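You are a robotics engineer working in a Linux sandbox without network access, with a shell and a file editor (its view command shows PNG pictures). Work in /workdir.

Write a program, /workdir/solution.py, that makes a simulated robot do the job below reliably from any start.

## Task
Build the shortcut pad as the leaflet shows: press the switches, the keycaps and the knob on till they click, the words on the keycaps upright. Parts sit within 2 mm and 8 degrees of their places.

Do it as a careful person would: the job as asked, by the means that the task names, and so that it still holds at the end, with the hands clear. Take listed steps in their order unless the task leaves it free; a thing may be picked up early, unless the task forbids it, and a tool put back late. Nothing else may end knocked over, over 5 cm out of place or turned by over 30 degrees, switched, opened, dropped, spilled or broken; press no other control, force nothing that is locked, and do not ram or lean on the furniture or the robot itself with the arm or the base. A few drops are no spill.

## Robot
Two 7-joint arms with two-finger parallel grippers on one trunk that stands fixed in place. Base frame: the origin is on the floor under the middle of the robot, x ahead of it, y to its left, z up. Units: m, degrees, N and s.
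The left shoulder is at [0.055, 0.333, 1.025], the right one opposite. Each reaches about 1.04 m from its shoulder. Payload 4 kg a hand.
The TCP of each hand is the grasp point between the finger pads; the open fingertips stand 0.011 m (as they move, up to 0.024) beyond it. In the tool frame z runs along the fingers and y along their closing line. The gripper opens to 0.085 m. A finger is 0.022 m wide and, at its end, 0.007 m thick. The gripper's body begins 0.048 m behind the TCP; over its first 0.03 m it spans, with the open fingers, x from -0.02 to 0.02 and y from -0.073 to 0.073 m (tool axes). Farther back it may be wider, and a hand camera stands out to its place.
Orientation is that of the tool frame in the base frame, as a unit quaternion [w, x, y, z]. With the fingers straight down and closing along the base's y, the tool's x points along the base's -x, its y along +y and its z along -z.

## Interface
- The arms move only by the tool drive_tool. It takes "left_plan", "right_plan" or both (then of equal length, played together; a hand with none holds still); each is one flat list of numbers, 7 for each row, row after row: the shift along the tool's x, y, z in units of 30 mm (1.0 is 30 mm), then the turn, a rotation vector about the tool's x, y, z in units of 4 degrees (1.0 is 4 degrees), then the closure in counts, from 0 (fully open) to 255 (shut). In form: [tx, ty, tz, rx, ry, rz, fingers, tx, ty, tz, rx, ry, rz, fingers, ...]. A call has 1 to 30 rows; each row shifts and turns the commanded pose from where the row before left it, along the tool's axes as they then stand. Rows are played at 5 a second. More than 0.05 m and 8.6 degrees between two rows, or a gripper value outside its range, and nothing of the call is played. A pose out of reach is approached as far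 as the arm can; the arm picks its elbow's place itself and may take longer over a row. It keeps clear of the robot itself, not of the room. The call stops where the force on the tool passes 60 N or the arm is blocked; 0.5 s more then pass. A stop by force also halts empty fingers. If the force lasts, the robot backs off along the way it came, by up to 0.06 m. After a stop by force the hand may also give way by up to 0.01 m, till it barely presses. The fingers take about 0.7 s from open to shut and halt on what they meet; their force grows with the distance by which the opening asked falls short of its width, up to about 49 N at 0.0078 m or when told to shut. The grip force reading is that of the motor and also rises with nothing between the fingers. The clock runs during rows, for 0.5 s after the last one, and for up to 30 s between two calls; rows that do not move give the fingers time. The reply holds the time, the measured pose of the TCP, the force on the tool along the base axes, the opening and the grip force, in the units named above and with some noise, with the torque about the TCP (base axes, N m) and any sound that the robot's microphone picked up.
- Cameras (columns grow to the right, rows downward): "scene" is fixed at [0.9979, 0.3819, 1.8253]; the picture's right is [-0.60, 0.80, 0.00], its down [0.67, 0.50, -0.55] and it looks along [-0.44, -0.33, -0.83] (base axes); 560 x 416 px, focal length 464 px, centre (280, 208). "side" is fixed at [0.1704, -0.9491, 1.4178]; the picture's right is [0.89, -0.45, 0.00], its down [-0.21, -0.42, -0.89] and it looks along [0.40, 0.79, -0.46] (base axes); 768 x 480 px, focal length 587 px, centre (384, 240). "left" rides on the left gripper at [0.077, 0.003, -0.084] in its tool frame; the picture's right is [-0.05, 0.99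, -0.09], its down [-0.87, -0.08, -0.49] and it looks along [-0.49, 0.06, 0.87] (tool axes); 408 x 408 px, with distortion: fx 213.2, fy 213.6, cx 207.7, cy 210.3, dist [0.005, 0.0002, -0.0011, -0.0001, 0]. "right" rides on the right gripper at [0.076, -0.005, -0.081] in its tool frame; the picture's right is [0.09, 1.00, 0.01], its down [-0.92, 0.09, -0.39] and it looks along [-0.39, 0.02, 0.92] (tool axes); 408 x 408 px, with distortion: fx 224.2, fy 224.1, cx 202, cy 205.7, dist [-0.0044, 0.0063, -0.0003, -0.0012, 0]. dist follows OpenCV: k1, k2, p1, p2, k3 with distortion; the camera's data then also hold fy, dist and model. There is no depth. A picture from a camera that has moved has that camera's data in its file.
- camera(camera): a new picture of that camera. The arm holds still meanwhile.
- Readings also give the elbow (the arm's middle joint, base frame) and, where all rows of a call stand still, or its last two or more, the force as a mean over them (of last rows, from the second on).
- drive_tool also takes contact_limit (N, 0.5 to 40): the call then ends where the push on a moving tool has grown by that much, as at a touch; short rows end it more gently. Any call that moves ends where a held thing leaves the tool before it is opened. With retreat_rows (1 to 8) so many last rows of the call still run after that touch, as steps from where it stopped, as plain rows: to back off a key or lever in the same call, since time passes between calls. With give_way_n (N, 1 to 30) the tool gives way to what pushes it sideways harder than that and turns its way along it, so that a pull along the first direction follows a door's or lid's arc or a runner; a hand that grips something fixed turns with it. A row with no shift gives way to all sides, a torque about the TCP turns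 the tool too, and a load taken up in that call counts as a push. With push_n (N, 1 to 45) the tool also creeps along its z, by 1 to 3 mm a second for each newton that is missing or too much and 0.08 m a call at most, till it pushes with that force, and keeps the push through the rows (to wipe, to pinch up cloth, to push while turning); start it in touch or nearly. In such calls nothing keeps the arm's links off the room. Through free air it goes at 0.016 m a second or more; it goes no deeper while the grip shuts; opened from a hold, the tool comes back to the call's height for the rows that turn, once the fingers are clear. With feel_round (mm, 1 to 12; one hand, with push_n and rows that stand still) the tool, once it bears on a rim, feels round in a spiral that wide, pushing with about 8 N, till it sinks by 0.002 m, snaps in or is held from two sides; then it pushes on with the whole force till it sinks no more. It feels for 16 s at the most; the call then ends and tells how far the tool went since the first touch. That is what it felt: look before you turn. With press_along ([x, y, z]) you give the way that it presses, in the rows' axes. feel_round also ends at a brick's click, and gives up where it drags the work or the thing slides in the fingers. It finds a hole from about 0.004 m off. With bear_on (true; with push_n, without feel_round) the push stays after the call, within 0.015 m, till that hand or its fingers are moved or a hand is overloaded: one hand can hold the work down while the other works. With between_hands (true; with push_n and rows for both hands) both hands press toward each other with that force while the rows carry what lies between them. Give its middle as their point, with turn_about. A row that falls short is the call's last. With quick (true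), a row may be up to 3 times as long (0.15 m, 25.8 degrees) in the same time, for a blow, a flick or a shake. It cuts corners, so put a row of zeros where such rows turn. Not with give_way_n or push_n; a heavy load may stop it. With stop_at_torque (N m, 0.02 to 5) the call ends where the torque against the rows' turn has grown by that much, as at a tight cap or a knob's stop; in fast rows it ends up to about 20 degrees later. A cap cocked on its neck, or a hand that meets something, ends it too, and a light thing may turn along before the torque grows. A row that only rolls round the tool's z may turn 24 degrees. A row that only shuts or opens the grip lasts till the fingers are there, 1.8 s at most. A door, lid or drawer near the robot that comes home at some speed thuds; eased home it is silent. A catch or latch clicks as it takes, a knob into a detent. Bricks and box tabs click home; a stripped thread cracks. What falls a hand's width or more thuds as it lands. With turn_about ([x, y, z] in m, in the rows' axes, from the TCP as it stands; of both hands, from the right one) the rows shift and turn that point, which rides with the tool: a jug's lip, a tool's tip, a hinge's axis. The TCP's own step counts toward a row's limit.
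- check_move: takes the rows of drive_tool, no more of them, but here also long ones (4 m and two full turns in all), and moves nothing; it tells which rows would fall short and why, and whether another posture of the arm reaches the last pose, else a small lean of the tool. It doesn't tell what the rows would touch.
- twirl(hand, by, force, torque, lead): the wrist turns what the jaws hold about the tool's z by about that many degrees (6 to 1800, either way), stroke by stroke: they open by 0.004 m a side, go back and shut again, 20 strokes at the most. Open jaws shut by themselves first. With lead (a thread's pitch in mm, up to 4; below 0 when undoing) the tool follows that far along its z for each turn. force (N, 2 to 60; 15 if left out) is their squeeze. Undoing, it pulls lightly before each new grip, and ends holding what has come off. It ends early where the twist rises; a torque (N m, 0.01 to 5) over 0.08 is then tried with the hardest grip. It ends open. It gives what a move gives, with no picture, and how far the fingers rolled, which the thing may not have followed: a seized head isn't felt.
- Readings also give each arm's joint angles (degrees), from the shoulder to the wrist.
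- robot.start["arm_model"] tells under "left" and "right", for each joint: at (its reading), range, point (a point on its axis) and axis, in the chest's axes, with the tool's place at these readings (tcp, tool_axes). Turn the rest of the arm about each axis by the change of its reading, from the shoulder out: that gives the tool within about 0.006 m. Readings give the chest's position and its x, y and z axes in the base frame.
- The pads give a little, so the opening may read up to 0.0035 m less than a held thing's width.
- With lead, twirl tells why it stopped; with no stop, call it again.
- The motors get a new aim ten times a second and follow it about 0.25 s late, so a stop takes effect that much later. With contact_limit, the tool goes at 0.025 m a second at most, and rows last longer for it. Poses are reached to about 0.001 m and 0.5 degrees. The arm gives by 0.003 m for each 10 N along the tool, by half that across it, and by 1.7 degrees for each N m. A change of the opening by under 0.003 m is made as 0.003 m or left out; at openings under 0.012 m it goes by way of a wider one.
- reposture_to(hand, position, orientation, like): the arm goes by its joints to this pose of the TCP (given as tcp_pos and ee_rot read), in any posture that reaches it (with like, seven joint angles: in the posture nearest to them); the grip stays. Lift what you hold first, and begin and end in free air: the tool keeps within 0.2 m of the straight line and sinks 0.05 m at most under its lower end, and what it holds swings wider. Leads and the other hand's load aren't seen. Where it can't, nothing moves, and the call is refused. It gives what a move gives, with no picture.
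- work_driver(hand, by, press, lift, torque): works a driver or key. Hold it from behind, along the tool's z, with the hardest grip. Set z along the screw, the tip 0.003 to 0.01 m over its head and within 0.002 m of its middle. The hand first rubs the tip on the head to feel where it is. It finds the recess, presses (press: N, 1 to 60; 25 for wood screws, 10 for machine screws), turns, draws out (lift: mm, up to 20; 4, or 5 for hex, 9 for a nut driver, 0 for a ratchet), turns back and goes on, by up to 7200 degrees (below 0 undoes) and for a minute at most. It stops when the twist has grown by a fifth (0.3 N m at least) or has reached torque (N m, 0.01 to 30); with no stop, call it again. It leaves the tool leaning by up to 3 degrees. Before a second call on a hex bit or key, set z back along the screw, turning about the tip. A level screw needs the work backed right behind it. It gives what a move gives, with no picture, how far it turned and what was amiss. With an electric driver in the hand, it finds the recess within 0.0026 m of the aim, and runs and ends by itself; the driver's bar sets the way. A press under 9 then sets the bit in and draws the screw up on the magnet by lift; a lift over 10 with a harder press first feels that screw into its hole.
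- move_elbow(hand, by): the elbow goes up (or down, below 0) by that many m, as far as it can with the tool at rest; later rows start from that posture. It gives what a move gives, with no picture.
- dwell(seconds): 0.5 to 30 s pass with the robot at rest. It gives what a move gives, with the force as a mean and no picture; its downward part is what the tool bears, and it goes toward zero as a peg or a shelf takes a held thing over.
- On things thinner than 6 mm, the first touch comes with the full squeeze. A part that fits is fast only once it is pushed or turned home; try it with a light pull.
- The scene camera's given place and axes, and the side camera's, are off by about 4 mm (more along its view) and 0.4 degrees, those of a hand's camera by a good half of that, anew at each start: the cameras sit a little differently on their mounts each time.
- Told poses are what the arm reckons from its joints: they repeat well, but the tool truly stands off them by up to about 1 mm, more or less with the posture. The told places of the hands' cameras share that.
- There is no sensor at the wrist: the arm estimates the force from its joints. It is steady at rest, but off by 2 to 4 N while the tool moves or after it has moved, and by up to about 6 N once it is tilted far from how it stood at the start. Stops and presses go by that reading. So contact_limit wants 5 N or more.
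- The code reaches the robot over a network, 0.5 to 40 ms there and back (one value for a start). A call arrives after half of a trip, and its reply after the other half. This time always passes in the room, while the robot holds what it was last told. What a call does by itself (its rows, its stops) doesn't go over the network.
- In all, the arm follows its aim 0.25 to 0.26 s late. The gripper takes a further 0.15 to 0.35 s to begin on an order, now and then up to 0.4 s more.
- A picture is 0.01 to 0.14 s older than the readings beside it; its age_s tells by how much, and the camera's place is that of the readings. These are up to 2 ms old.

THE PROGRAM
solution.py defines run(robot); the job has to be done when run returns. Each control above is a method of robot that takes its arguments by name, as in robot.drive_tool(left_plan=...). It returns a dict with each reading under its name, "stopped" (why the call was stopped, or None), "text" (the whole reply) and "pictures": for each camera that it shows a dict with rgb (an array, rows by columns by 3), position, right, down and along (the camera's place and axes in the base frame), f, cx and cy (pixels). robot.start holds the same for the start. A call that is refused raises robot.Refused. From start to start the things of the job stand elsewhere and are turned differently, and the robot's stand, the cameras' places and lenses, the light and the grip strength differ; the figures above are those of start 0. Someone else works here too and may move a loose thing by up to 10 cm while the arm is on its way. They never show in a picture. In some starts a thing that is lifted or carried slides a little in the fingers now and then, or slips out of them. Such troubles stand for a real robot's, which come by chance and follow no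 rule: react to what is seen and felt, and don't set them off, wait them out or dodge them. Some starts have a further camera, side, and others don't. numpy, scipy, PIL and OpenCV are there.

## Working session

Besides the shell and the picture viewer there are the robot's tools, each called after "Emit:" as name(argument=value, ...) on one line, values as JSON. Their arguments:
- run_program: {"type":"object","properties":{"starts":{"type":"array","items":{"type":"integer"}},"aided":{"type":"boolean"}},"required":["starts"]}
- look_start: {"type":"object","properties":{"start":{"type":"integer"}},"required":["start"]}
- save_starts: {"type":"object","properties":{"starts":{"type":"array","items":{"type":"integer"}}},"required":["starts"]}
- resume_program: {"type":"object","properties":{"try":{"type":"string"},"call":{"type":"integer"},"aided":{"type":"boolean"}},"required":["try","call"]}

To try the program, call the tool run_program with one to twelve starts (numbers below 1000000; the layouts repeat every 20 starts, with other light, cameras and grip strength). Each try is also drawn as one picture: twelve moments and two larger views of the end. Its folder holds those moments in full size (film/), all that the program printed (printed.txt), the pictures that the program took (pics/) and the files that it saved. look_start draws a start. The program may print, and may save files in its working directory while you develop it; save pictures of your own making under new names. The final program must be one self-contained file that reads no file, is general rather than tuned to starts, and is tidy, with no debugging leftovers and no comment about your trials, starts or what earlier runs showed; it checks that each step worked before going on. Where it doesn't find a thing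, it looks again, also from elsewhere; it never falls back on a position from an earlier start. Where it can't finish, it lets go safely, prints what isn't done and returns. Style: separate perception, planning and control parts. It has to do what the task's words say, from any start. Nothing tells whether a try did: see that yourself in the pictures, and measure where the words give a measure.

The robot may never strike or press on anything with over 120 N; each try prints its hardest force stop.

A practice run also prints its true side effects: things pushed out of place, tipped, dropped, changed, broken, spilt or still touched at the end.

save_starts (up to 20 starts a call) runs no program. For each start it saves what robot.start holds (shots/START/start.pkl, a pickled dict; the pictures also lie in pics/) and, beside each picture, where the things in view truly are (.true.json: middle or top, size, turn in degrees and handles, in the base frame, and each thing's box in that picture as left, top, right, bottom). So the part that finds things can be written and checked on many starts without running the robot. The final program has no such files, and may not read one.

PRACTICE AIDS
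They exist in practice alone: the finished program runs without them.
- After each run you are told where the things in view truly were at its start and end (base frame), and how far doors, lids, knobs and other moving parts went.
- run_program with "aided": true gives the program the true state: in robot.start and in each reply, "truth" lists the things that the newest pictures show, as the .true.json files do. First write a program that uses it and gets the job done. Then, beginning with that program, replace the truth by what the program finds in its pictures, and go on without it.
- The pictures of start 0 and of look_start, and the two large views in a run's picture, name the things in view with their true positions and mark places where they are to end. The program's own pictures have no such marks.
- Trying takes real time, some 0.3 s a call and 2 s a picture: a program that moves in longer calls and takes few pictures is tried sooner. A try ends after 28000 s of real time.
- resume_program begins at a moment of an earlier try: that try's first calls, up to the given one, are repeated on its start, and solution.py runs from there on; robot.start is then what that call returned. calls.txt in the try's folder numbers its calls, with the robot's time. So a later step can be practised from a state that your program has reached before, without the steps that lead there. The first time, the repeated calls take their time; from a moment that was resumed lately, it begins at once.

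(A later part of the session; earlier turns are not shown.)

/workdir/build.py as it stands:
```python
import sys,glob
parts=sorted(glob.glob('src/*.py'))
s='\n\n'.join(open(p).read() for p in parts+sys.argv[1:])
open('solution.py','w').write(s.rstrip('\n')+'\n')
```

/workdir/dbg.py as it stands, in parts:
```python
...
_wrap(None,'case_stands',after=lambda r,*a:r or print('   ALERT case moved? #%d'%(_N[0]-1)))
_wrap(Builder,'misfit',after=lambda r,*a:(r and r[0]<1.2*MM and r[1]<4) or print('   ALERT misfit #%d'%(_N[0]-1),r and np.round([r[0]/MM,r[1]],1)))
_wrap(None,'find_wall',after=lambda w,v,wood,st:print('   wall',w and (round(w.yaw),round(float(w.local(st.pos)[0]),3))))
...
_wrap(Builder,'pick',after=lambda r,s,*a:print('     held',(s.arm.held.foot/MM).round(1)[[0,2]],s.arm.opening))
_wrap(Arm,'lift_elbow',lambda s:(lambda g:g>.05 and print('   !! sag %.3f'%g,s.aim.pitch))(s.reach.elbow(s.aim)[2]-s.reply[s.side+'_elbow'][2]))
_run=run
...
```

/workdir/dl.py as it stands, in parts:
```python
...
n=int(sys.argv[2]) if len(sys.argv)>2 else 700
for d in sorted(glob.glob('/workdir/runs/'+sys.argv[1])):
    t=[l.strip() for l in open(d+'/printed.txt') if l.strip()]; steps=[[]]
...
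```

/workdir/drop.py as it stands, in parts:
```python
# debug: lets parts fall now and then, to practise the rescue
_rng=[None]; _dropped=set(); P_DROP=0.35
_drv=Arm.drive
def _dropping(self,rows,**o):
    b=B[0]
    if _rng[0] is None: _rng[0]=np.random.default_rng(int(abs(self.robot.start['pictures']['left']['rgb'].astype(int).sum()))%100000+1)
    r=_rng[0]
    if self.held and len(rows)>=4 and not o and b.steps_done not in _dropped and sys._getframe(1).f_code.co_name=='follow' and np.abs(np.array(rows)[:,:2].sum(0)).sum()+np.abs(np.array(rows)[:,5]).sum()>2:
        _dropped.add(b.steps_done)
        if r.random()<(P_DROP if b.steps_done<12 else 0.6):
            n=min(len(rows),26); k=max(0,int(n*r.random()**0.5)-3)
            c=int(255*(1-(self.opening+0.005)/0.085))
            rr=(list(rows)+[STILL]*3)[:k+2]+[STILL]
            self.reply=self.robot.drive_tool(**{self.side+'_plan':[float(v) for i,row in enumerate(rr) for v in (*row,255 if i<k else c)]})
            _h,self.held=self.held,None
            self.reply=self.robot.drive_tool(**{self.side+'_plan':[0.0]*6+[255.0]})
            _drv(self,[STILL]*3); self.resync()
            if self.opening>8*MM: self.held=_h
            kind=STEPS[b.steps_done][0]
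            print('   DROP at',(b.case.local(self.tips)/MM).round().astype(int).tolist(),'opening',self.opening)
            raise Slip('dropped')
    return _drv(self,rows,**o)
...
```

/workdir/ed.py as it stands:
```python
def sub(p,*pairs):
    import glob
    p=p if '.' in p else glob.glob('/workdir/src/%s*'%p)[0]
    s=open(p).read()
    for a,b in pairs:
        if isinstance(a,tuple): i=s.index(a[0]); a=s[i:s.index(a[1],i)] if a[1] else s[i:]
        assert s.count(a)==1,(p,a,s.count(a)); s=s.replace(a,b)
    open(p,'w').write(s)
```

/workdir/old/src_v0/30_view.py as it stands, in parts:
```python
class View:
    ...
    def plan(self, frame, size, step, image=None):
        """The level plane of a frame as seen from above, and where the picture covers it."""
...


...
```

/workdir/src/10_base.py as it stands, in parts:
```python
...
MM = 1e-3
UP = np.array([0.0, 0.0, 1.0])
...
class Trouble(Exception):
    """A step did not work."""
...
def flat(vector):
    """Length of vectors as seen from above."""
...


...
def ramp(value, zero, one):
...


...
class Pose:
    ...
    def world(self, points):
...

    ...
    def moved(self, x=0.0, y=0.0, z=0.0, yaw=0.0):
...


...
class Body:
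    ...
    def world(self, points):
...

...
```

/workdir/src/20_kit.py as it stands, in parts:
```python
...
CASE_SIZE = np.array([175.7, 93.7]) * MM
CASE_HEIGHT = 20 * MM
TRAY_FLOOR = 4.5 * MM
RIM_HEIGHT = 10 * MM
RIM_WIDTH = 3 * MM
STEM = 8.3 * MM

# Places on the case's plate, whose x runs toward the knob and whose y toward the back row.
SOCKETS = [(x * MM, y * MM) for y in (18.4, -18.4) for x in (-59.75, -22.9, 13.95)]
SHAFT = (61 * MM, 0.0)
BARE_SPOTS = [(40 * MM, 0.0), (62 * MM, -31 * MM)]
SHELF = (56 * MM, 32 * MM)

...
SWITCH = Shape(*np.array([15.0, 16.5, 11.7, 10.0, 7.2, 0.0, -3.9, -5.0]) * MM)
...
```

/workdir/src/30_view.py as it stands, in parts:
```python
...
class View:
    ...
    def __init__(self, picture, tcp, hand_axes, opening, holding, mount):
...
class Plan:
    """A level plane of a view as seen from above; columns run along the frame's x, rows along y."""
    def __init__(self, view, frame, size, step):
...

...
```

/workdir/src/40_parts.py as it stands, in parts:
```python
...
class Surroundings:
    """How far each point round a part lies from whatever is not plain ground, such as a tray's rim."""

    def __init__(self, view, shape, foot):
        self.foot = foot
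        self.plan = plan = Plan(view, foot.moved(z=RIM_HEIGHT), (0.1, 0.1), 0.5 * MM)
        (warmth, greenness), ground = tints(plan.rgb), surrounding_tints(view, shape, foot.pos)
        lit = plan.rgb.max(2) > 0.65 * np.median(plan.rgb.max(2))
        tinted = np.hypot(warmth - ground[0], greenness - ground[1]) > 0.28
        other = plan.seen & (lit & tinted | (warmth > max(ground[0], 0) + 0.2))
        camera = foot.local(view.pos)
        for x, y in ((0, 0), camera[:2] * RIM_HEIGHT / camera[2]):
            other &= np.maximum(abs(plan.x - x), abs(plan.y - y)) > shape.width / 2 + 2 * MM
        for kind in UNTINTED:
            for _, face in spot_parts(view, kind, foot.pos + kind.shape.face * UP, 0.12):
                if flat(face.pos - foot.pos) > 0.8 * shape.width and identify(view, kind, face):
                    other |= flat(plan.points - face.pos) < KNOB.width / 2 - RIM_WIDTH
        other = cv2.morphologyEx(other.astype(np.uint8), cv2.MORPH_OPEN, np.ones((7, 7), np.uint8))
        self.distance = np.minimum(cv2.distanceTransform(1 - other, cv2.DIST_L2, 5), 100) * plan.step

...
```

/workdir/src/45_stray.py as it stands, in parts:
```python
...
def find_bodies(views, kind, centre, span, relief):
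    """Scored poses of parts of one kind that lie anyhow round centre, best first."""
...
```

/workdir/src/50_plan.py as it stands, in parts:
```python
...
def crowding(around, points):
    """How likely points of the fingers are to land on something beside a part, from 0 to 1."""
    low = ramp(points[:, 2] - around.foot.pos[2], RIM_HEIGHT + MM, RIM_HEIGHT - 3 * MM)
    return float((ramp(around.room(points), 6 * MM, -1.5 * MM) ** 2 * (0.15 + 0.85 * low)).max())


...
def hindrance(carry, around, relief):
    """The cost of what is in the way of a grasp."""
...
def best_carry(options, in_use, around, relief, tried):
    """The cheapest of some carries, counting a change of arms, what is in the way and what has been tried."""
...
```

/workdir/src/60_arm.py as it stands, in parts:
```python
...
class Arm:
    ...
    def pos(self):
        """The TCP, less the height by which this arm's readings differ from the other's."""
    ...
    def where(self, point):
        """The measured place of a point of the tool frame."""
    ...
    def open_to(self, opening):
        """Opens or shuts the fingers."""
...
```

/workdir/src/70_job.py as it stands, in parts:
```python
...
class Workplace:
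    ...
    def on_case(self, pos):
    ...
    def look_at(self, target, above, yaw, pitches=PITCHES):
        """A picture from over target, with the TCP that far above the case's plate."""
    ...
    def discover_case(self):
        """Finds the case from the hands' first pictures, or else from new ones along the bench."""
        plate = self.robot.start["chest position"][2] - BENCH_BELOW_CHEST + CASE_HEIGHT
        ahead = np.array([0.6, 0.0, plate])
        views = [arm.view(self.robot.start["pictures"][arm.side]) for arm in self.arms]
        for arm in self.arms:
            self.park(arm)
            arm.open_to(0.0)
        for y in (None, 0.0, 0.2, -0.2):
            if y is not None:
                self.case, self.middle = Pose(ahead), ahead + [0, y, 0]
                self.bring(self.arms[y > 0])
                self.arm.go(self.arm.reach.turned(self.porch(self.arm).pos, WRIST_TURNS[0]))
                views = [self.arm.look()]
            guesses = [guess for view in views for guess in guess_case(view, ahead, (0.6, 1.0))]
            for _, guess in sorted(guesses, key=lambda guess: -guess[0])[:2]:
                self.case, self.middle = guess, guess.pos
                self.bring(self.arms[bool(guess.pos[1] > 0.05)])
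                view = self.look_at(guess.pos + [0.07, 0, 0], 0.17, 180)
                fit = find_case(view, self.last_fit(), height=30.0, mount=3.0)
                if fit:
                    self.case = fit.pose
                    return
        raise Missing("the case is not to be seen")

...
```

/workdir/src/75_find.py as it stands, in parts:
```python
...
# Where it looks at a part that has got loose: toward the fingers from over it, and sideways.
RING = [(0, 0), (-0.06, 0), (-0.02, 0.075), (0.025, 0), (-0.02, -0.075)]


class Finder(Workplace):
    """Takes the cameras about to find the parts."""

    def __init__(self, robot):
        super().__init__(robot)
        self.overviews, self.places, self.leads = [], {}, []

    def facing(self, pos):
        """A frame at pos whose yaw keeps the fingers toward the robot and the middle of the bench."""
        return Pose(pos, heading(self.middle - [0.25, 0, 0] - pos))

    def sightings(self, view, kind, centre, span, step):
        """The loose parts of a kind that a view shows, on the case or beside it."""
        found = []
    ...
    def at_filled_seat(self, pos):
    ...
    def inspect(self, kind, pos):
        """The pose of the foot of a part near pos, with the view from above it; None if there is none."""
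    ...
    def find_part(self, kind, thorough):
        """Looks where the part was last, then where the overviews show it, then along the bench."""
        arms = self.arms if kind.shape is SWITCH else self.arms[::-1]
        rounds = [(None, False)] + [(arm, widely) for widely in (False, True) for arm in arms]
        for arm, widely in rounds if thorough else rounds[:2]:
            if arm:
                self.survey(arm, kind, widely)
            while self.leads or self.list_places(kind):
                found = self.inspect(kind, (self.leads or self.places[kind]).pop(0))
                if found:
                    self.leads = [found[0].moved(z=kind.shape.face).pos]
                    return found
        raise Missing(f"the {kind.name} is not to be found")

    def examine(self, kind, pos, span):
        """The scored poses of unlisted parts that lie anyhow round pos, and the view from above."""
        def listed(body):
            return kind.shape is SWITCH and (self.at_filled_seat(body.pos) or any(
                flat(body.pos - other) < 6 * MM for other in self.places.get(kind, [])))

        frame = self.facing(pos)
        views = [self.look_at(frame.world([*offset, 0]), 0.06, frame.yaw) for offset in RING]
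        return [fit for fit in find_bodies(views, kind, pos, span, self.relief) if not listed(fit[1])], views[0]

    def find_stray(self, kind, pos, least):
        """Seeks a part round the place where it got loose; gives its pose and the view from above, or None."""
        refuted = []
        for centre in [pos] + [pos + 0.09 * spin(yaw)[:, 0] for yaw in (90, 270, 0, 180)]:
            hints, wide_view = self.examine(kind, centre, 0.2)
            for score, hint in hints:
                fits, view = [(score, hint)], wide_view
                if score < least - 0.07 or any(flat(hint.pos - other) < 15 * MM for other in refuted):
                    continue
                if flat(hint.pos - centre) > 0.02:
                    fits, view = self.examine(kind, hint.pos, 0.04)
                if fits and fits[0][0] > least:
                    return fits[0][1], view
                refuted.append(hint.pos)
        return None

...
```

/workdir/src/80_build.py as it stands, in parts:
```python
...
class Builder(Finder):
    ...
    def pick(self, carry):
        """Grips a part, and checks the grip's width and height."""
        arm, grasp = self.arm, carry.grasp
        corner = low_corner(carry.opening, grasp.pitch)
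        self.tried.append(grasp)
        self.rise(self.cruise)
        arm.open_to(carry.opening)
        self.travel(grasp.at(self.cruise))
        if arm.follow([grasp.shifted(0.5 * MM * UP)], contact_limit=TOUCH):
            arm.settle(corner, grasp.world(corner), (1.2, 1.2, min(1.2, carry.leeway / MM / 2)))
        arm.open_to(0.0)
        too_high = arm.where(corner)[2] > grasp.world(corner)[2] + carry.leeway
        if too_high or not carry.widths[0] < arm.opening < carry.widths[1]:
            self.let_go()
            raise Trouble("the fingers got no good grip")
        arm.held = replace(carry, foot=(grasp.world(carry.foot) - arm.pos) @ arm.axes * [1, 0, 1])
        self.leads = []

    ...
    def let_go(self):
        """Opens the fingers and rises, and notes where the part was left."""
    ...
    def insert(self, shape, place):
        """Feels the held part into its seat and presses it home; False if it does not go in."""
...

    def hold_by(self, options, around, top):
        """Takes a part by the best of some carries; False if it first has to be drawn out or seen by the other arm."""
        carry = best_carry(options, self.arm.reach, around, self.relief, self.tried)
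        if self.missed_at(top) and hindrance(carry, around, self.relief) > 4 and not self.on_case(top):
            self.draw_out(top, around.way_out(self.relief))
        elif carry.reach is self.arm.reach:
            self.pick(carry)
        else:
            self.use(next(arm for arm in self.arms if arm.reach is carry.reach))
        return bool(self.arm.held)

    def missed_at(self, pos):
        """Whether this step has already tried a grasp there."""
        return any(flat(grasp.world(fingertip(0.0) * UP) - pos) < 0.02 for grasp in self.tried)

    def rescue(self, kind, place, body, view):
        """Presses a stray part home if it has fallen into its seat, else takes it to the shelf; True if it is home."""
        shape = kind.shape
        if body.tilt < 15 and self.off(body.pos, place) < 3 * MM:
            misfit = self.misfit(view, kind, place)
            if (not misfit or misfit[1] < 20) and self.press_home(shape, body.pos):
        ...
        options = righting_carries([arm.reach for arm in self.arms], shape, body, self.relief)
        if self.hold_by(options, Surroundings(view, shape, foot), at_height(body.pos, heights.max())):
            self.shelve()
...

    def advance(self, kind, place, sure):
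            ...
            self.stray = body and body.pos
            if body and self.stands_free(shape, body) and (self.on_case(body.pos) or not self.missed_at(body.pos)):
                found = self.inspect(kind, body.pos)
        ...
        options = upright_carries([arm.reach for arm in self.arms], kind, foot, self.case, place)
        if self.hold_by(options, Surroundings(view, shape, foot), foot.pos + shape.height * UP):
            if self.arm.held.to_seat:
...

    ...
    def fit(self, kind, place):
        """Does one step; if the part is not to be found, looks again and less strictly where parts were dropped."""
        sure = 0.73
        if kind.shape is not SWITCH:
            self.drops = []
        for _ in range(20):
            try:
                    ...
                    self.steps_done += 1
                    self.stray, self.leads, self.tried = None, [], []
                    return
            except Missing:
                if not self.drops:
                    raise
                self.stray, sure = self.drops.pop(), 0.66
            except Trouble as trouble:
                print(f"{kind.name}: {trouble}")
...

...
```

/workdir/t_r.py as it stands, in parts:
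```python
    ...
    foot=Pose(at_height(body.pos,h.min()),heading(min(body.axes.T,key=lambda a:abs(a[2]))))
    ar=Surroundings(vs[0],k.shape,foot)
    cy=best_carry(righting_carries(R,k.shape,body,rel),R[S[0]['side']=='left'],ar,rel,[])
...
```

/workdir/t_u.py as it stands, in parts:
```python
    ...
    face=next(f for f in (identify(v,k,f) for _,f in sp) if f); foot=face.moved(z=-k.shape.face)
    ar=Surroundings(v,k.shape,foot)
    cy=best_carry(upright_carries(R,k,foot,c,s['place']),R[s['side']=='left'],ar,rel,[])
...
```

View /tmp/z.png

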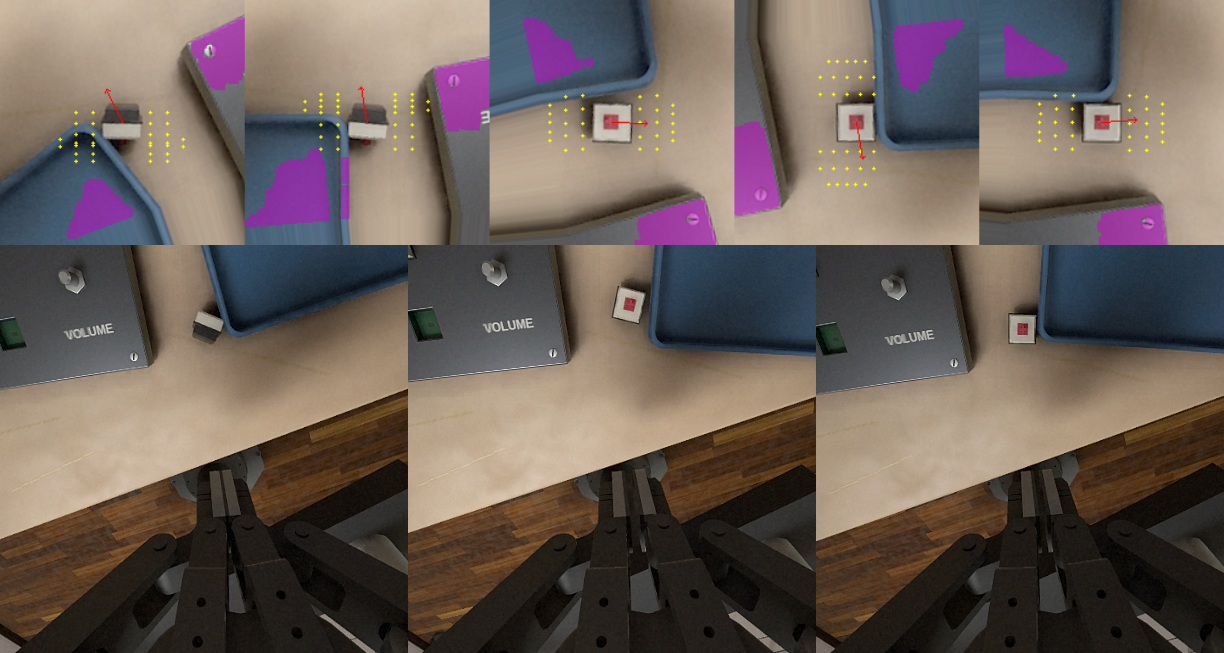

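```bash
cd /workdir && cat > /tmp/e3.py <<'EOF'
import sys; sys.path.insert(0,'/workdir')
from ed import sub
sub('40',("""        other = plan.seen & (lit & tinted | (warmth > max(ground[0], 0) + 0.2))
""","""        warmer, cooler = warmth > max(ground[0], 0) + 0.2, (ground[0] > 0.15) & (warmth < ground[0] / 3)
        other = plan.seen & (lit & tinted | warmer | cooler)
"""))
sub('75',
("""    \"\"\"Takes the cameras about to find the parts.\"\"\"
""","""    \"\"\"Takes the cameras about to find the parts.

    Leads are where a part was last seen, doubts where one showed from afar but not from close by,
    and blanks where the fingers have shut on nothing.\"\"\"
"""),
("        self.overviews, self.places, self.leads = [], {}, []\n","        self.overviews, self.places = [], {}\n        self.leads, self.doubts, self.blanks = [], [], []\n"),
("""                found = self.inspect(kind, (self.leads or self.places[kind]).pop(0))
""","""                pos = (self.leads or self.places[kind]).pop(0)
                found = self.inspect(kind, pos)
"""),
("""                    return found
        raise Missing""","""                    return found
                if not self.on_case(pos) and all(flat(pos - other) > 12 * MM for other in self.doubts):
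                    self.doubts.append(pos)
        raise Missing"""),
(("    def examine(self","    def find_stray"),'''    def examine(self, kind, pos, span):
        """The scored poses of unlisted parts that lie anyhow round pos, and the view from above."""
        def known(score, body):
            if score < 0.8 and any(flat(body.pos - blank) < 12 * MM for blank in self.blanks):
                return True
            return kind.shape is SWITCH and (self.at_filled_seat(body.pos) or any(
                flat(body.pos - other) < 6 * MM for other in self.places.get(kind, [])))

        frame = self.facing(pos)
        views = [self.look_at(frame.world([*offset, 0]), 0.06, frame.yaw) for offset in RING]
        return [fit for fit in find_bodies(views, kind, pos, span, self.relief) if not known(*fit)], views[0]

    def clear_doubts(self, kind):
        """The place of a tumbled part at one of the doubts; None if there is none."""
        while self.doubts:
            fits, _ = self.examine(kind, self.doubts.pop(), 0.07)
            if fits and fits[0][0] > SURE:
                return fits[0][1].pos
        return None

'''),
("(0.025, 0), (-0.02, -0.075)]\n","(0.025, 0), (-0.02, -0.075)]\n# The scores from which a tumbled part counts as found: at first, and once all else has failed.\nSURE, LIKELY = 0.73, 0.66\n"))
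sub('80',
(("        arm.open_to(0.0)\n        too_high","        arm.held = replace(carry"),'''        if arm.where(corner)[2] > grasp.world(corner)[2] + carry.leeway:
            self.stray, self.stray_top = arm.tips, UP
            raise Trouble("the fingers met something on their way down")
        arm.open_to(0.0)
        if arm.opening < 2 * MM:
            self.blanks.append(arm.tips)
        if not carry.widths[0] < arm.opening < carry.widths[1]:
            self.let_go()
            raise Trouble("the fingers got no good grip")
'''),
("        if self.missed_at(top) and hindrance(carry, around, self.relief) > 4 and not self.on_case(top):\n",
 "        misses = 0 if self.on_case(top) else self.misses_at(top)\n        if misses and hindrance(carry, around, self.relief) > 7 - 3 * misses:\n"),
('''    def missed_at(self, pos):
        """Whether this step has already tried a grasp there."""
        return any(''','''    def misses_at(self, pos):
        """How many grasps this step has already tried there."""
        return sum('''),
("not self.missed_at(body.pos)","not self.misses_at(body.pos)"),
("        sure = 0.73\n","        sure = SURE\n"),
("            self.drops = []\n","            self.drops, self.doubts = [], []\n"),
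("self.stray, self.leads, self.tried = None, [], []\n                    return","self.stray, self.leads, self.tried, self.blanks = None, [], [], []\n                    return"),
("""                if not self.drops:
                    raise
                self.stray, sure = self.drops.pop(), 0.66
""","""                self.stray, self.stray_top = self.clear_doubts(kind), UP
                if self.stray is None:
                    if not self.drops:
                        raise
                    self.stray, sure = self.drops.pop(), LIKELY
"""),
("for _ in range(20):","for _ in range(24):"),
("Does one step; if the part is not to be found, looks again and less strictly where parts were dropped.","Does one step; if the part is not to be found, looks again at the doubts and where parts were dropped."))
EOF
python3 /tmp/e3.py; python3 t_r.py 026_55:81:124,-31 026_55:87:117,-30 026_55:93:126,-19 026_55:123:122,-27 026_55:26:102,52 026_55:161:-107,-3 026_55:212:-36,-111 026_55:237:-185,-43 026_55:188:-219,-102 026_55:32:61,28; python3 dl.py '026*5[68]' 420;  python3 dl.py '026*60' 420
```

```text
026_55:81:124,-31 0.89 tilt 97 L -35 > -35 turn 45 cost 14.3+1.2 open 23 lee 3.0 t 2.7 2.0
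026_55:87:117,-30 0.96 tilt 100 R 12 > 12 turn 225 cost 14.1+0.8 open 27 lee 7.0 t 2.7 2.0
026_55:93:126,-19 0.94 tilt 7 R 24 > 17 turn 315 cost 2.3+1.5 open 23 lee 3.0 t 3.1 1.7
026_55:123:122,-27 0.94 tilt 0 R -35 > -35 turn 225 cost 3.7+1.3 open 23 lee 3.0 t 3.1 1.8
026_55:26:102,52 0.90 tilt 89 R 12 > 12 turn 315 cost 11.6+0.6 open 23 lee 3.0 t 3.1 1.5
026_55:161:-107,-3 0.92 tilt 90 R 24 > 24 turn 270 cost 14.4+1.2 open 30 lee 5.0 t 0.5 2.3
026_55:212:-36,-111 0.92 tilt 0 R 0 > 0 turn 315 cost 1.1+0.0 open 27 lee 7.0 t 0.9 2.2
026_55:237:-185,-43 0.83 tilt 89 L 35 > -35 turn 45 cost 8.9+1.2 open 34 lee 3.0 t 3.2 1.9
026_55:188:-219,-102 0.93 tilt 0 R 12 > 12 turn 315 cost 4.0+0.3 open 27 lee 5.0 t 0.8 2.1
026_55:32:61,28 0.93 tilt 0 R 0 > 0 turn 315 cost 1.2+0.0 open 23 lee 5.0 t 3.1 1.5
== 026_start56 END pics 167 real 1447
   STEP switch #23; L 16 270 seat f4.5 1.1+0.0; grip 0.0 of 17.5 high 0.8/1.6;  no good grip; #29 1.01 [157,-48,-8] 16; #34 1.03 [157,-48,-8] 0; L 8 270 seat f4.5 0.4+0.0; DROP at [-7,14,26]; #41 0.80 [-26,-17,10] 92; #46 0.79 [-27,-17,8] 89 0.79 [-27,-16,8] 89; L 35 135 > end -35 f19.5 6.1+0.0; #52 1.02 [55,35,8] 0 0.81 [62,41,13] 90; L 8 270 seat f20.0 0.3+0.0 
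   STEP switch #67; R -8 180 seat f4.5 0.5+0.0; DROP at [57,-25,26]; #73 0.86 [114,9,-6] 89; #78 0.89 [114,8,-6] 90 0.87 [114,8,-9] 89; L 24 270 > f6.7 14.2+0.8; #85 0.95 [113,8,-9] 71 0.62 [23,24,9] 59; L 24 270 > f1.8 13.8+0.3; #91 0.95 [57,33,10] 74; L -24 225 > end 42 f21.2 4.2+0.0; #97 1.02 [56,32,8] 0 0.79 [63,38,14] 85; L 8 270 seat f20.0 0.3+0.0 
   STEP red keycap #122; L 0 270 seat f4.5 0.1+0.0; DROP at [-121,-12,28]; #128 0.98 [-139,0,-9] 22 0.97 [-139,0,-9] 0; #133 0.98 [-139,0,-9] 25 0.98 [-139,0,-9] 24; L -12 225 > end 12 f1.6 2.4+0.6; #139 0.97 [58,33,6] 5 0.96 [58,33,6] 6; L 8 180 seat f20.0 0.4+0.0 
   STEP knob #146; L 8 270 seat f4.5 0.3+0.0; DROP at [61,1,30]; #152 0.90 [39,-1,10] 0 0.72 [-37,2,27] 97; #157 0.91 [39,-1,9] 5 0.90 [39,-2,10] 6; L 12 225 > end 8 f19.6 1.9+0.0; #163 0.85 [56,34,10] 0 0.68 [8,1,29] 40; L 8 270 seat f20.0 0.3+0.0; ALERT misfit #166 [1.3 0. ]; All the parts are pressed on. 
== 026_start58 END pics 199 real 1781
   STEP switch #1; !! sag 0.057 0.0; survey right False; R 0 270 seat f4.5 0.1+0.0; DROP at [-37,15,26]; #18 0.78 [-52,6,9] 141 0.78 [-53,5,9] 144; R 35 315 > end -17 f19.4 11.5+0.0; #24 0.81 [49,39,9] 89; R 35 0 > end -35 f22.1 6.8+0.0; #30 0.97 [52,32,8] 0; R 0 270 seat f20.0 0.1+0.0 
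   STEP switch #40; R 0 270 seat f4.5 0.1+0.0; DROP at [-37,-14,26]; #46 0.78 [-6,-8,11] 101; #51 0.85 [-6,-8,11] 101; R 42 0 > end -35 f22.3 5.2+0.0; !! sag 0.078 42.0; #57 0.98 [55,32,8] 0; R 0 270 seat f20.0 0.1+0.0 
   STEP switch #61; R 0 270 seat f4.5 0.1+0.0; DROP at [45,-3,25]; #67 0.82 [110,32,-8] 107; #72 0.89 [110,32,-11] 101 0.86 [110,32,-9] 103; L -35 225 > end 42 f0.6 5.3+3.5; !! sag 0.051 0.0; #84 0.88 [110,33,-11] 103; L -12 45 > f-0.1 11.4+2.9; t486 contact; grip 0.0 of 21.7 high 8.3/3.0;  no good grip; #90 0.87 [110,27,-12] 101 0.72 [24,20,10] 69; L 24 180 > f-0.4 15.1+1.9; grip 14.5 of 24.5 high 3.3/3.0;  no good gri ...
   STEP blue keycap #132; nothing at [ 0.647 -0.254  0.866] #132; survey left False; L 0 270 seat f4.5 0.4+1.0; DROP at [-85,19,20]; #148 0.95 [-106,16,-12] 0 0.94 [-105,16,-8] 50; #153 0.98 [-106,16,-14] 0; L 0 180 seat f0.0 0.2+0.0 
   STEP yellow keycap #160; L 0 270 seat f4.5 0.1+0.0; DROP at [-82,18,27]; #166 0.95 [-101,-24,-10] 39 0.93 [-102,-25,-14] 0; #171 0.96 [-101,-24,-11] 24 0.95 [-101,-24,-13] 0; L -24 225 > end 0 f-0.5 2.0+0.0; #177 1.00 [57,34,7] 0 0.65 [97,-26,-5] 56; L 0 270 seat f20.0 0.2+0.0 
== 026_start60 END pics 180 real 1625
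   STEP switch #1; !! sag 0.072 0.0; survey right False; R 16 270 seat f4.5 1.0+0.0; DROP at [-60,24,27]; #24 0.76 [-48,-15,9] 143 0.73 [-48,-15,10] 141; #29 0.76 [-48,-14,9] 149 0.76 [-48,-15,9] 149; L -24 135 > end 36 f20.2 12.9+0.0; #36 0.80 [-48,-15,9] 142 0.78 [-48,-15,10] 163; L -24 135 > end 29 f19.9 12.4+0.0; !! sag 0.089 0.0; #42 0.86 [57,31,10] 102; L 42 315 > end -35 f21.4 4.9+0.0; !! sag 0.087 42.0; #48 1.01 ...
   STEP switch #52; L 0 270 seat f4.5 0.6+0.0; DROP at [67,8,25]; !! sag 0.064 0.0; #58 0.89 [100,34,-13] 0 0.69 [94,33,-10] 90; #63 0.93 [100,34,-12] 6 0.92 [100,34,-13] 0; L 0 270 seat f0.0 0.6+3.4 
   STEP switch #74; L 8 270 seat f4.5 0.6+0.6; !! sag 0.052 8.0; !! sag 0.056 8.0; DROP at [94,-23,27]; #80 0.98 [116,-78,-13] 12 0.72 [24,16,10] 62; #85 1.02 [116,-78,-12] 3 1.02 [116,-78,-12] 0; L 0 270 seat f0.0 0.1+0.0 
   STEP green keycap #106; !! sag 0.054 0.0; L 0 0 seat f4.5 0.3+0.0; DROP at [-34,23,29]; !! sag 0.090 -0.1619763125348095; #112 1.00 [-34,34,10] 153 1.00 [-34,34,9] 151; L 12 315 > end -35 f19.5 17.8+2.4; #118 0.93 [55,35,11] 90 0.93 [55,35,11] 90; L 42 315 > end -35 f21.9 5.1+0.0; !! sag 0.084 42.0; #124 0.93 [57,33,6] 0 0.93 [57,33,6] 0; L 0 0 seat f20.0 0.2+0.0; !! sag 0.063 0.0 
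   STEP yellow keycap #128; L 0 180 seat f4.5 0.3+0.0; DROP at [-229,26,29]; !! sag 0.080 0.0; #134 1.00 [-256,15,-10] 180; #139 1.00 [-256,15,-10] 180 1.00 [-256,15,-10] 180; L 35 315 > end -35 f4.8 19.3+1.9; !! sag 0.056 12.0; #145 1.00 [53,37,11] 90 0.65 [-51,54,3] 74; L 42 135 > end -35 f21.8 5.1+0.0; !! sag 0.065 12.0; !! sag 0.054 0.0; #151 1.00 [56,33,6] 0 1.00 [56,33,6] 7; L 0 90 seat f20.0 0.3+0.0; !! sag 0.079 ...
   STEP knob #165; L 0 270 seat f4.5 0.1+0.0; DROP at [-158,46,30]; #171 0.81 [-180,56,-7] 0 0.74 [-71,-12,32] 113; #176 0.81 [-180,56,-7] 7 0.80 [-180,56,-7] 0; L 0 270 seat f4.5 0.2+0.0; !! sag 0.051 0.22843946214162877; All the parts are pressed on. 
```

View /tmp/z.png

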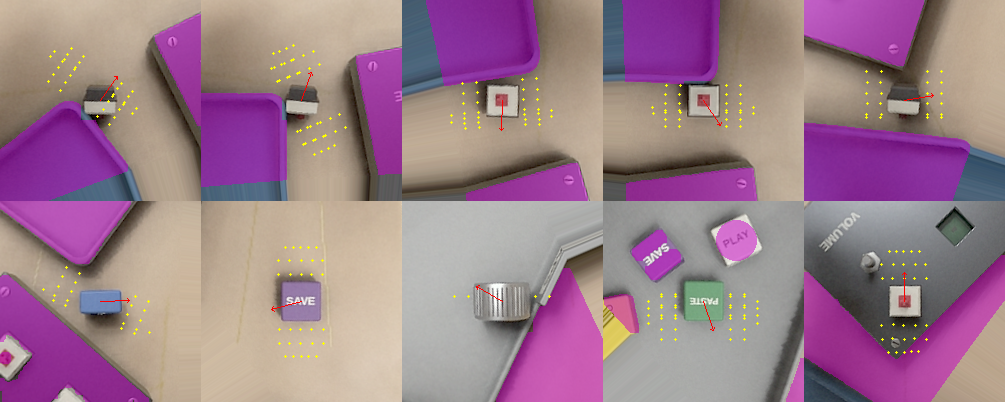

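```bash
cd /workdir && cat > /tmp/e4.py <<'EOF'
import sys; sys.path.insert(0,'/workdir')
from ed import sub
sub('20',("""CASE_HEIGHT = 20 * MM
TRAY_FLOOR = 4.5 * MM
RIM_HEIGHT = 10 * MM
RIM_WIDTH = 3 * MM
STEM = 8.3 * MM
""","""RIM_WIDTH = 3 * MM

# Heights over the bench, and that of a switch's stem over the middle of its housing.
CASE_HEIGHT = 20 * MM
TRAY_FLOOR = 4.5 * MM
TRAY_RIM = 15 * MM
STEM = 8.3 * MM
"""))
sub('40',("""    def __init__(self, view, shape, foot):
        self.foot = foot
        self.plan = plan = Plan(view, foot.moved(z=RIM_HEIGHT), (0.1, 0.1), 0.5 * MM)
""","""    def __init__(self, view, shape, foot, bench):
        rise = max(bench + TRAY_RIM - foot.pos[2], TRAY_RIM - TRAY_FLOOR)
        self.foot, self.rim = foot, foot.pos[2] + rise
        self.plan = plan = Plan(view, foot.moved(z=rise), (0.1, 0.1), 0.5 * MM)
"""),("camera[:2] * RIM_HEIGHT / camera[2]","camera[:2] * rise / camera[2]"))
sub('50',("ramp(points[:, 2] - around.foot.pos[2], RIM_HEIGHT + MM, RIM_HEIGHT - 3 * MM)","ramp(points[:, 2] - around.rim, MM, -3 * MM)"))
sub('80',
('''    def hold_by(self, options, around, top):
''','''    def hold_by(self, options, view, shape, foot, top):
'''),
("        carry = best_carry(options,","        around = Surroundings(view, shape, foot, self.bench)\n        carry = best_carry(options,"),
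("self.hold_by(options, Surroundings(view, shape, foot), at_height","self.hold_by(options, view, shape, foot, at_height"),
("self.hold_by(options, Surroundings(view, shape, foot), foot.pos","self.hold_by(options, view, shape, foot, foot.pos"))
sub('t_r.py',("Surroundings(vs[0],k.shape,foot)","Surroundings(vs[0],k.shape,foot,c.pos[2]-CASE_HEIGHT)"))
sub('t_u.py',("Surroundings(v,k.shape,foot)","Surroundings(v,k.shape,foot,c.pos[2]-CASE_HEIGHT)"))
sub('dbg.py',("g>.05 and","g>.1 and"),("r[0]<1.2*MM and r[1]<4","r[0]<1.7*MM and r[1]<4"))
sub('drop.py',("P_DROP=0.35","P_DROP=0.15"),("else 0.6)","else 1.0)"))
EOF
python3 /tmp/e4.py; grep -n RIM_HEIGHT src/*; python3 t_r.py 026_55:81:124,-31 026_55:93:126,-19 026_55:123:122,-27; python3 t_u.py 024_19:53; python3 dl.py '026*58' 1300 | sed -n 4p | cut -c400-; python3 build.py dbg.py drop.py
cat > chk.py <<'EOF'
import sys,re,glob,os
for d in sorted(glob.glob('/workdir/runs/'+sys.argv[1]))[:1]: print(d,[f for f in os.listdir(d) if not f.startswith('shot')])
EOF
python3 chk.py '026*'
```

```text
026_55:81:124,-31 0.89 tilt 97 L -35 > -35 turn 45 cost 14.9+2.1 open 23 lee 3.0 t 2.7 2.2
026_55:93:126,-19 0.94 tilt 7 R 0 > 7 turn 315 cost 3.7+2.2 open 23 lee 7.0 t 3.0 1.9
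026_55:123:122,-27 0.94 tilt 0 R 0 > 0 turn 315 cost 3.7+1.7 open 23 lee 7.0 t 3.0 1.8
024_19:53 inspect 0 turn 0.0 cost 1.2+0.0
gh 3.3/3.0;  no good grip; #96 0.75 [104,-22,-6] 108 0.68 [104,-18,-10] 79; #101 0.80 [104,-22,-9] 90 0.76 [104,-22,-6] 100; L 24 315 > f3.6 14.1+2.6; #107 0.63 [60,35,11] 164 0.61 [60,36,12] 169; #112 0.71 [55,29,9] 101; #117 0.85 [55,30,8] 102 0.65 [61,35,11] 166; L 42 315 > end -35 f19.8 4.8+0.0; #123 0.83 [55,35,7] 0 0.77 [60,40,10] 80; L 0 180 seat f20.0 0.1+0.0 
/workdir/runs/026_start41 ['film', 'calls.txt', 'solution.py', 'printed.txt', 'pics', 'film.png']
```

Emit:
run_program(starts=[59,61,62,63,65,67], aided=true)

```text
start 59: the program ran to its end; ended at 760 s after 520 calls; force stops 0; side effects: none; picture: runs/027_start59/film.png
truly, at the start (base frame, m): shortcut pad case middle [0.591, -0.053, 0.87], turned -108.0 degrees; key switch middle [0.615, -0.201, 0.867], turned -44.0 degrees; key switch middle [0.575, -0.292, 0.867], turned -141.0 degrees; key switch middle [0.585, -0.343, 0.867], turned -62.0 degrees; key switch middle [0.548, -0.208, 0.867], turned -27.0 degrees; key switch middle [0.545, -0.254, 0.867], turned -62.0 degrees; key switch middle [0.519, -0.322, 0.867], turned -121.0 degrees; blue keycap middle [0.63, 0.172, 0.863], turned -155.0 degrees; green keycap middle [0.641, 0.287, 0.863], turned 140.0 degrees; yellow keycap middle [0.565, 0.18, 0.863], turned 161.0 degrees; white keycap middle [0.54, 0.287, 0.863], turned 176.0 degrees; red keycap middle [0.633, 0.247, 0.863], turned -136.0 degrees; purple keycap middle [0.579, 0.225, 0.863], turned 174.0 degrees; volume knob middle [0.617, 0.114, 0.866], turned 52.0 degrees; switch tray middle [0.572, -0.27, 0.87], turned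 -103.0 degrees
truly, at the end (base frame, m): shortcut pad case middle [0.592, -0.056, 0.87], turned -107.0 degrees; key switch middle [0.591, 0.007, 0.877], turned 162.0 degrees; key switch middle [0.627, -0.004, 0.877], turned -106.0 degrees; key switch middle [0.57, -0.064, 0.877], turned -107.0 degrees; key switch middle [0.606, -0.075, 0.877], turned 74.0 degrees; key switch middle [0.616, -0.039, 0.877], turned -17.0 degrees; key switch middle [0.581, -0.029, 0.877], turned -106.0 degrees; blue keycap middle [0.627, -0.004, 0.887], turned -106.0 degrees; green keycap middle [0.616, -0.039, 0.887], turned -108.0 degrees; yellow keycap middle [0.606, -0.075, 0.887], turned -106.0 degrees; white keycap middle [0.591, 0.007, 0.887], turned -107.0 degrees; red keycap middle [0.581, -0.029, 0.887], turned -106.0 degrees; purple keycap middle [0.57, -0.064, 0.887], turned -106.0 degrees; volume knob middle [0.575, -0.114, 0.884], turned -50.0 degrees; shortcut pad leaflet middle [0.527, -0.603, 0.985], turned -96.0 degrees; switch tray middle [0.572, -0.271, 0.87], turned -103.0 degrees

start 61: the program ran to its end; ended at 803 s after 655 calls; force stops 0; side effects: none; picture: runs/027_start61/film.png
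truly, at the start (base frame, m): shortcut pad case middle [0.647, 0.02, 0.866], turned -67.0 degrees; key switch middle [0.711, -0.162, 0.863], turned -173.0 degrees; key switch middle [0.727, -0.196, 0.863], turned 7.0 degrees; key switch middle [0.723, -0.261, 0.863], turned 14.0 degrees; key switch middle [0.654, -0.171, 0.863], turned -173.0 degrees; key switch middle [0.669, -0.224, 0.863], turned -23.0 degrees; key switch middle [0.664, -0.262, 0.863], turned -25.0 degrees; blue keycap middle [0.539, 0.235, 0.859], turned 117.0 degrees; green keycap middle [0.509, 0.332, 0.859], turned -119.0 degrees; yellow keycap middle [0.558, 0.289, 0.859], turned 82.0 degrees; white keycap middle [0.582, 0.32, 0.859], turned -134.0 degrees; red keycap middle [0.579, 0.246, 0.859], turned 155.0 degrees; purple keycap middle [0.524, 0.268, 0.859], turned -26.0 degrees; volume knob middle [0.57, 0.196, 0.862], turned 63.0 degrees; switch tray middle [0.694, -0.2, 0.865], turned -70.0 degrees; keycap tray middle [0.559, 0.247, 0.864], turned -72.0 degrees
truly, at the end (base frame, m): shortcut pad case middle [0.647, 0.02, 0.866], turned -67.0 degrees; key switch middle [0.641, 0.082, 0.873], turned 113.0 degrees; key switch middle [0.607, 0.068, 0.873], turned 22.0 degrees; key switch middle [0.636, 0.0, 0.873], turned 112.0 degrees; key switch middle [0.656, 0.048, 0.873], turned -158.0 degrees; key switch middle [0.67, 0.014, 0.873], turned -67.0 degrees; key switch middle [0.621, 0.034, 0.873], turned 113.0 degrees; blue keycap middle [0.641, 0.082, 0.883], turned -68.0 degrees; green keycap middle [0.529, 0.311, 0.859], turned 128.0 degrees; yellow keycap middle [0.558, 0.289, 0.859], turned 82.0 degrees; white keycap middle [0.582, 0.32, 0.859], turned -134.0 degrees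; red keycap middle [0.579, 0.246, 0.859], turned 155.0 degrees; purple keycap middle [0.524, 0.268, 0.859], turned -26.0 degrees; volume knob middle [0.57, 0.196, 0.862], turned 63.0 degrees; keycap tray middle [0.559, 0.247, 0.864], turned -72.0 degrees; sleeved wire on its holder middle [0.795, 0.169, 0.86], turned -104.0 degrees
truly, parts that move: hot air gun trigger slides from 0 (shut) to 9 (open) mm: -0 at the start, -0 to -0 on the way, -0 at the end

start 62: the program ran to its end; ended at 659 s after 464 calls; force stops 0; side effects: none; picture: runs/027_start62/film.png
truly, at the start (base frame, m): shortcut pad case middle [0.627, 0.136, 0.869], turned -76.0 degrees; key switch middle [0.705, -0.019, 0.865], turned -82.0 degrees; key switch middle [0.712, -0.07, 0.865], turned -82.0 degrees; key switch middle [0.72, -0.122, 0.865], turned -82.0 degrees; key switch middle [0.658, -0.026, 0.865], turned -82.0 degrees; key switch middle [0.665, -0.077, 0.865], turned -82.0 degrees; key switch middle [0.672, -0.129, 0.865], turned -82.0 degrees; blue keycap middle [0.566, 0.397, 0.862], turned -76.0 degrees; green keycap middle [0.602, 0.457, 0.862], turned -76.0 degrees; yellow keycap middle [0.579, 0.35, 0.862], turned -76.0 degrees; white keycap middle [0.626, 0.362, 0.862], turned -76.0 degrees; red keycap middle [0.614, 0.409, 0.862], turned -76.0 degrees; purple keycap middle [0.554, 0.445, 0.862], turned -76.0 degrees; volume knob middle [0.618, 0.304, 0.865], turned -76.0 degrees; switch tray middle [0.691, -0.074, 0.868], turned -82.0 degrees; keycap tray middle [0.6, 0.375, 0.868], turned -76.0 degrees
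truly, at the end (base frame, m): shortcut pad case middle [0.632, 0.125, 0.869], turned -78.0 degrees; key switch middle [0.653, 0.115, 0.876], turned -77.0 degrees; key switch middle [0.638, 0.187, 0.876], turned -77.0 degrees; key switch middle [0.617, 0.107, 0.876], turned -78.0 degrees; key switch middle [0.646, 0.151, 0.876], turned -78.0 degrees; key switch middle [0.602, 0.18, 0.876], turned -78.0 degrees; key switch middle [0.609, 0.143, 0.876], turned -78.0 degrees; blue keycap middle [0.638, 0.187, 0.886], turned -78.0 degrees; green keycap middle [0.646, 0.151, 0.886], turned -77.0 degrees; yellow keycap middle [0.653, 0.115, 0.886], turned -78.0 degrees; white keycap middle [0.602, 0.18, 0.886], turned -77.0 degrees; red keycap middle [0.609, 0.143, 0.886], turned -77.0 degrees; purple keycap middle [0.617, 0.107, 0.886], turned -78.0 degrees; volume knob middle [0.645, 0.066, 0.883], turned -156.0 degrees; keycap tray middle [0.6, 0.375, 0.868], turned -76.0 degrees

start 63: the program ran to its end; ended at 441 s after 333 calls; force stops 0; side effects: none; picture: runs/027_start63/film.png
truly, at the start (base frame, m): shortcut pad case middle [0.63, -0.137, 0.875], turned -92.0 degrees; key switch middle [0.648, -0.351, 0.872], turned -150.0 degrees; key switch middle [0.639, -0.387, 0.872], turned 34.0 degrees; key switch middle [0.589, -0.43, 0.872], turned -5.0 degrees; key switch middle [0.613, -0.321, 0.872], turned 80.0 degrees; key switch middle [0.589, -0.366, 0.872], turned 48.0 degrees; key switch middle [0.543, -0.398, 0.872], turned -145.0 degrees; blue keycap middle [0.726, 0.174, 0.869], turned -29.0 degrees; green keycap middle [0.661, 0.127, 0.869], turned 46.0 degrees; yellow keycap middle [0.674, 0.082, 0.869], turned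 32.0 degrees; white keycap middle [0.714, 0.122, 0.869], turned -67.0 degrees; red keycap middle [0.671, 0.183, 0.869], turned 5.0 degrees; purple keycap middle [0.724, 0.089, 0.869], turned 107.0 degrees; volume knob middle [0.671, 0.015, 0.872], turned -144.0 degrees; switch tray middle [0.612, -0.369, 0.875], turned -123.0 degrees; rechargeable battery middle [0.719, -0.397, 0.884], turned -97.0 degrees
truly, at the end (base frame, m): shortcut pad case middle [0.63, -0.137, 0.875], turned -92.0 degrees; key switch middle [0.648, -0.351, 0.872], turned -150.0 degrees; key switch middle [0.639, -0.387, 0.872], turned 34.0 degrees; key switch middle [0.589, -0.43, 0.872], turned -5.0 degrees; key switch middle [0.613, -0.321, 0.872], turned 80.0 degrees; key switch middle [0.589, -0.366, 0.872], turned 48.0 degrees; key switch middle [0.543, -0.398, 0.872], turned -145.0 degrees; blue keycap middle [0.726, 0.174, 0.869], turned -29.0 degrees; green keycap middle [0.661, 0.127, 0.869], turned 46.0 degrees; yellow keycap middle [0.674, 0.082, 0.869], turned 32.0 degrees; white keycap middle [0.714, 0.122, 0.869], turned -67.0 degrees; red keycap middle [0.671, 0.183, 0.869], turned 5.0 degrees; purple keycap middle [0.724, 0.089, 0.869], turned 107.0 degrees; volume knob middle [0.671, 0.015, 0.872], turned -144.0 degrees; sleeved wire on its holder middle [0.813, -0.011, 0.869], turned -107.0 degrees; keycap tray middle [0.694, 0.085, 0.875], turned -97.0 degrees

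start 65: the program ran to its end; ended at 888 s after 631 calls; force stops 0; side effects: none; picture: runs/027_start65/film.png
truly, at the start (base frame, m): shortcut pad case middle [0.68, 0.149, 0.873], turned -81.0 degrees; key switch middle [0.714, -0.014, 0.87], turned -130.0 degrees; key switch middle [0.686, -0.065, 0.87], turned 179.0 degrees; key switch middle [0.693, -0.115, 0.87], turned 57.0 degrees; key switch middle [0.658, -0.041, 0.87], turned 84.0 degrees; key switch middle [0.656, -0.098, 0.87], turned 109.0 degrees; key switch middle [0.657, -0.146, 0.87], turned -75.0 degrees; blue keycap middle [0.576, 0.461, 0.866], turned 131.0 degrees; green keycap middle [0.598, 0.428, 0.866], turned -100.0 degrees; yellow keycap middle [0.656, 0.382, 0.866], turned -31.0 degrees; white keycap middle [0.679, 0.416, 0.866], turned 94.0 degrees; red keycap middle [0.608, 0.333, 0.866], turned -17.0 degrees; purple keycap middle [0.665, 0.467, 0.866], turned -60.0 degrees; volume knob middle [0.631, 0.294, 0.869], turned -102.0 degrees; shortcut pad leaflet middle [0.719, -0.407, 0.996], turned -86.0 degrees; keycap tray middle [0.641, 0.386, 0.871], turned -80.0 degrees
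truly, at the end (base frame, m): shortcut pad case middle [0.68, 0.149, 0.873], turned -81.0 degrees; key switch middle [0.688, 0.211, 0.88], turned -81.0 degrees; key switch middle [0.694, 0.174, 0.88], turned -171.0 degrees; key switch middle [0.652, 0.205, 0.88], turned 100.0 degrees; key switch middle [0.701, 0.138, 0.88], turned 100.0 degrees; key switch middle [0.658, 0.168, 0.88], turned -171.0 degrees; key switch middle [0.664, 0.132, 0.88], turned -80.0 degrees; blue keycap middle [0.688, 0.211, 0.89], turned -80.0 degrees; green keycap middle [0.694, 0.174, 0.89], turned -81.0 degrees; yellow keycap middle [0.701, 0.138, 0.89], turned -81.0 degrees; white keycap middle [0.652, 0.205, 0.89], turned -80.0 degrees; red keycap middle [0.658, 0.168, 0.89], turned -80.0 degrees; purple keycap middle [0.664, 0.132, 0.89], turned -81.0 degrees; volume knob middle [0.69, 0.089, 0.888], turned -33.0 degrees
truly, parts that move: hot air gun trigger slides from 0 (shut) to 9 (open) mm: -0 at the start, -0 to -0 on the way, -0 at the end

start 67: the program ran to its end; ended at 1685 s after 1189 calls; force stops 0; side effects: kp knob on the floor; picture: runs/027_start67/film.png
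truly, at the start (base frame, m): shortcut pad case middle [0.566, 0.09, 0.882], turned -60.0 degrees; key switch middle [0.612, -0.079, 0.879], turned 117.0 degrees; key switch middle [0.62, -0.122, 0.879], turned -86.0 degrees; key switch middle [0.62, -0.163, 0.879], turned -27.0 degrees; key switch middle [0.566, -0.074, 0.879], turned -145.0 degrees; key switch middle [0.573, -0.105, 0.879], turned 99.0 degrees; key switch middle [0.563, -0.156, 0.879], turned -12.0 degrees; blue keycap middle [0.475, 0.407, 0.876], turned 40.0 degrees; green keycap middle [0.461, 0.319, 0.876], turned 138.0 degrees; yellow keycap middle [0.471, 0.361, 0.876], turned 159.0 degrees; white keycap middle [0.495, 0.333, 0.876], turned 124.0 degrees; red keycap middle [0.4, 0.392, 0.876], turned -62.0 degrees; purple keycap middle [0.418, 0.332, 0.876], turned -17.0 degrees; volume knob middle [0.503, 0.286, 0.879], turned -117.0 degrees; keycap tray middle [0.471, 0.335, 0.882], turned -60.0 degrees; sleeved wire on its holder middle [0.654, 0.293, 0.876], turned -81.0 degrees
truly, at the end (base frame, m): shortcut pad case middle [0.565, 0.092, 0.882], turned -64.0 degrees; key switch middle [0.522, 0.138, 0.889], turned 116.0 degrees; key switch middle [0.555, 0.154, 0.889], turned -64.0 degrees; key switch middle [0.538, 0.104, 0.889], turned 116.0 degrees; key switch middle [0.587, 0.087, 0.889], turned -154.0 degrees; key switch middle [0.571, 0.121, 0.889], turned 26.0 degrees; key switch middle [0.554, 0.071, 0.889], turned -64.0 degrees; blue keycap middle [0.555, 0.154, 0.9], turned -64.0 degrees; green keycap middle [0.571, 0.121, 0.9], turned -64.0 degrees; yellow keycap middle [0.587, 0.087, 0.9], turned -62.0 degrees; white keycap middle [0.522, 0.138, 0.9], turned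 -64.0 degrees; red keycap middle [0.538, 0.104, 0.9], turned -64.0 degrees; purple keycap middle [0.554, 0.071, 0.9], turned -64.0 degrees; volume knob middle [0.54, -0.162, 0.02], turned 74.0 degrees; keycap tray middle [0.471, 0.335, 0.882], turned -60.0 degrees; shortcut pad leaflet middle [0.685, -0.431, 1.002], turned -73.0 degrees
truly, parts that move: hot air gun trigger slides from 0 (shut) to 9 (open) mm: -0 at the start, -0 to -0 on the way, -0 at the end
```

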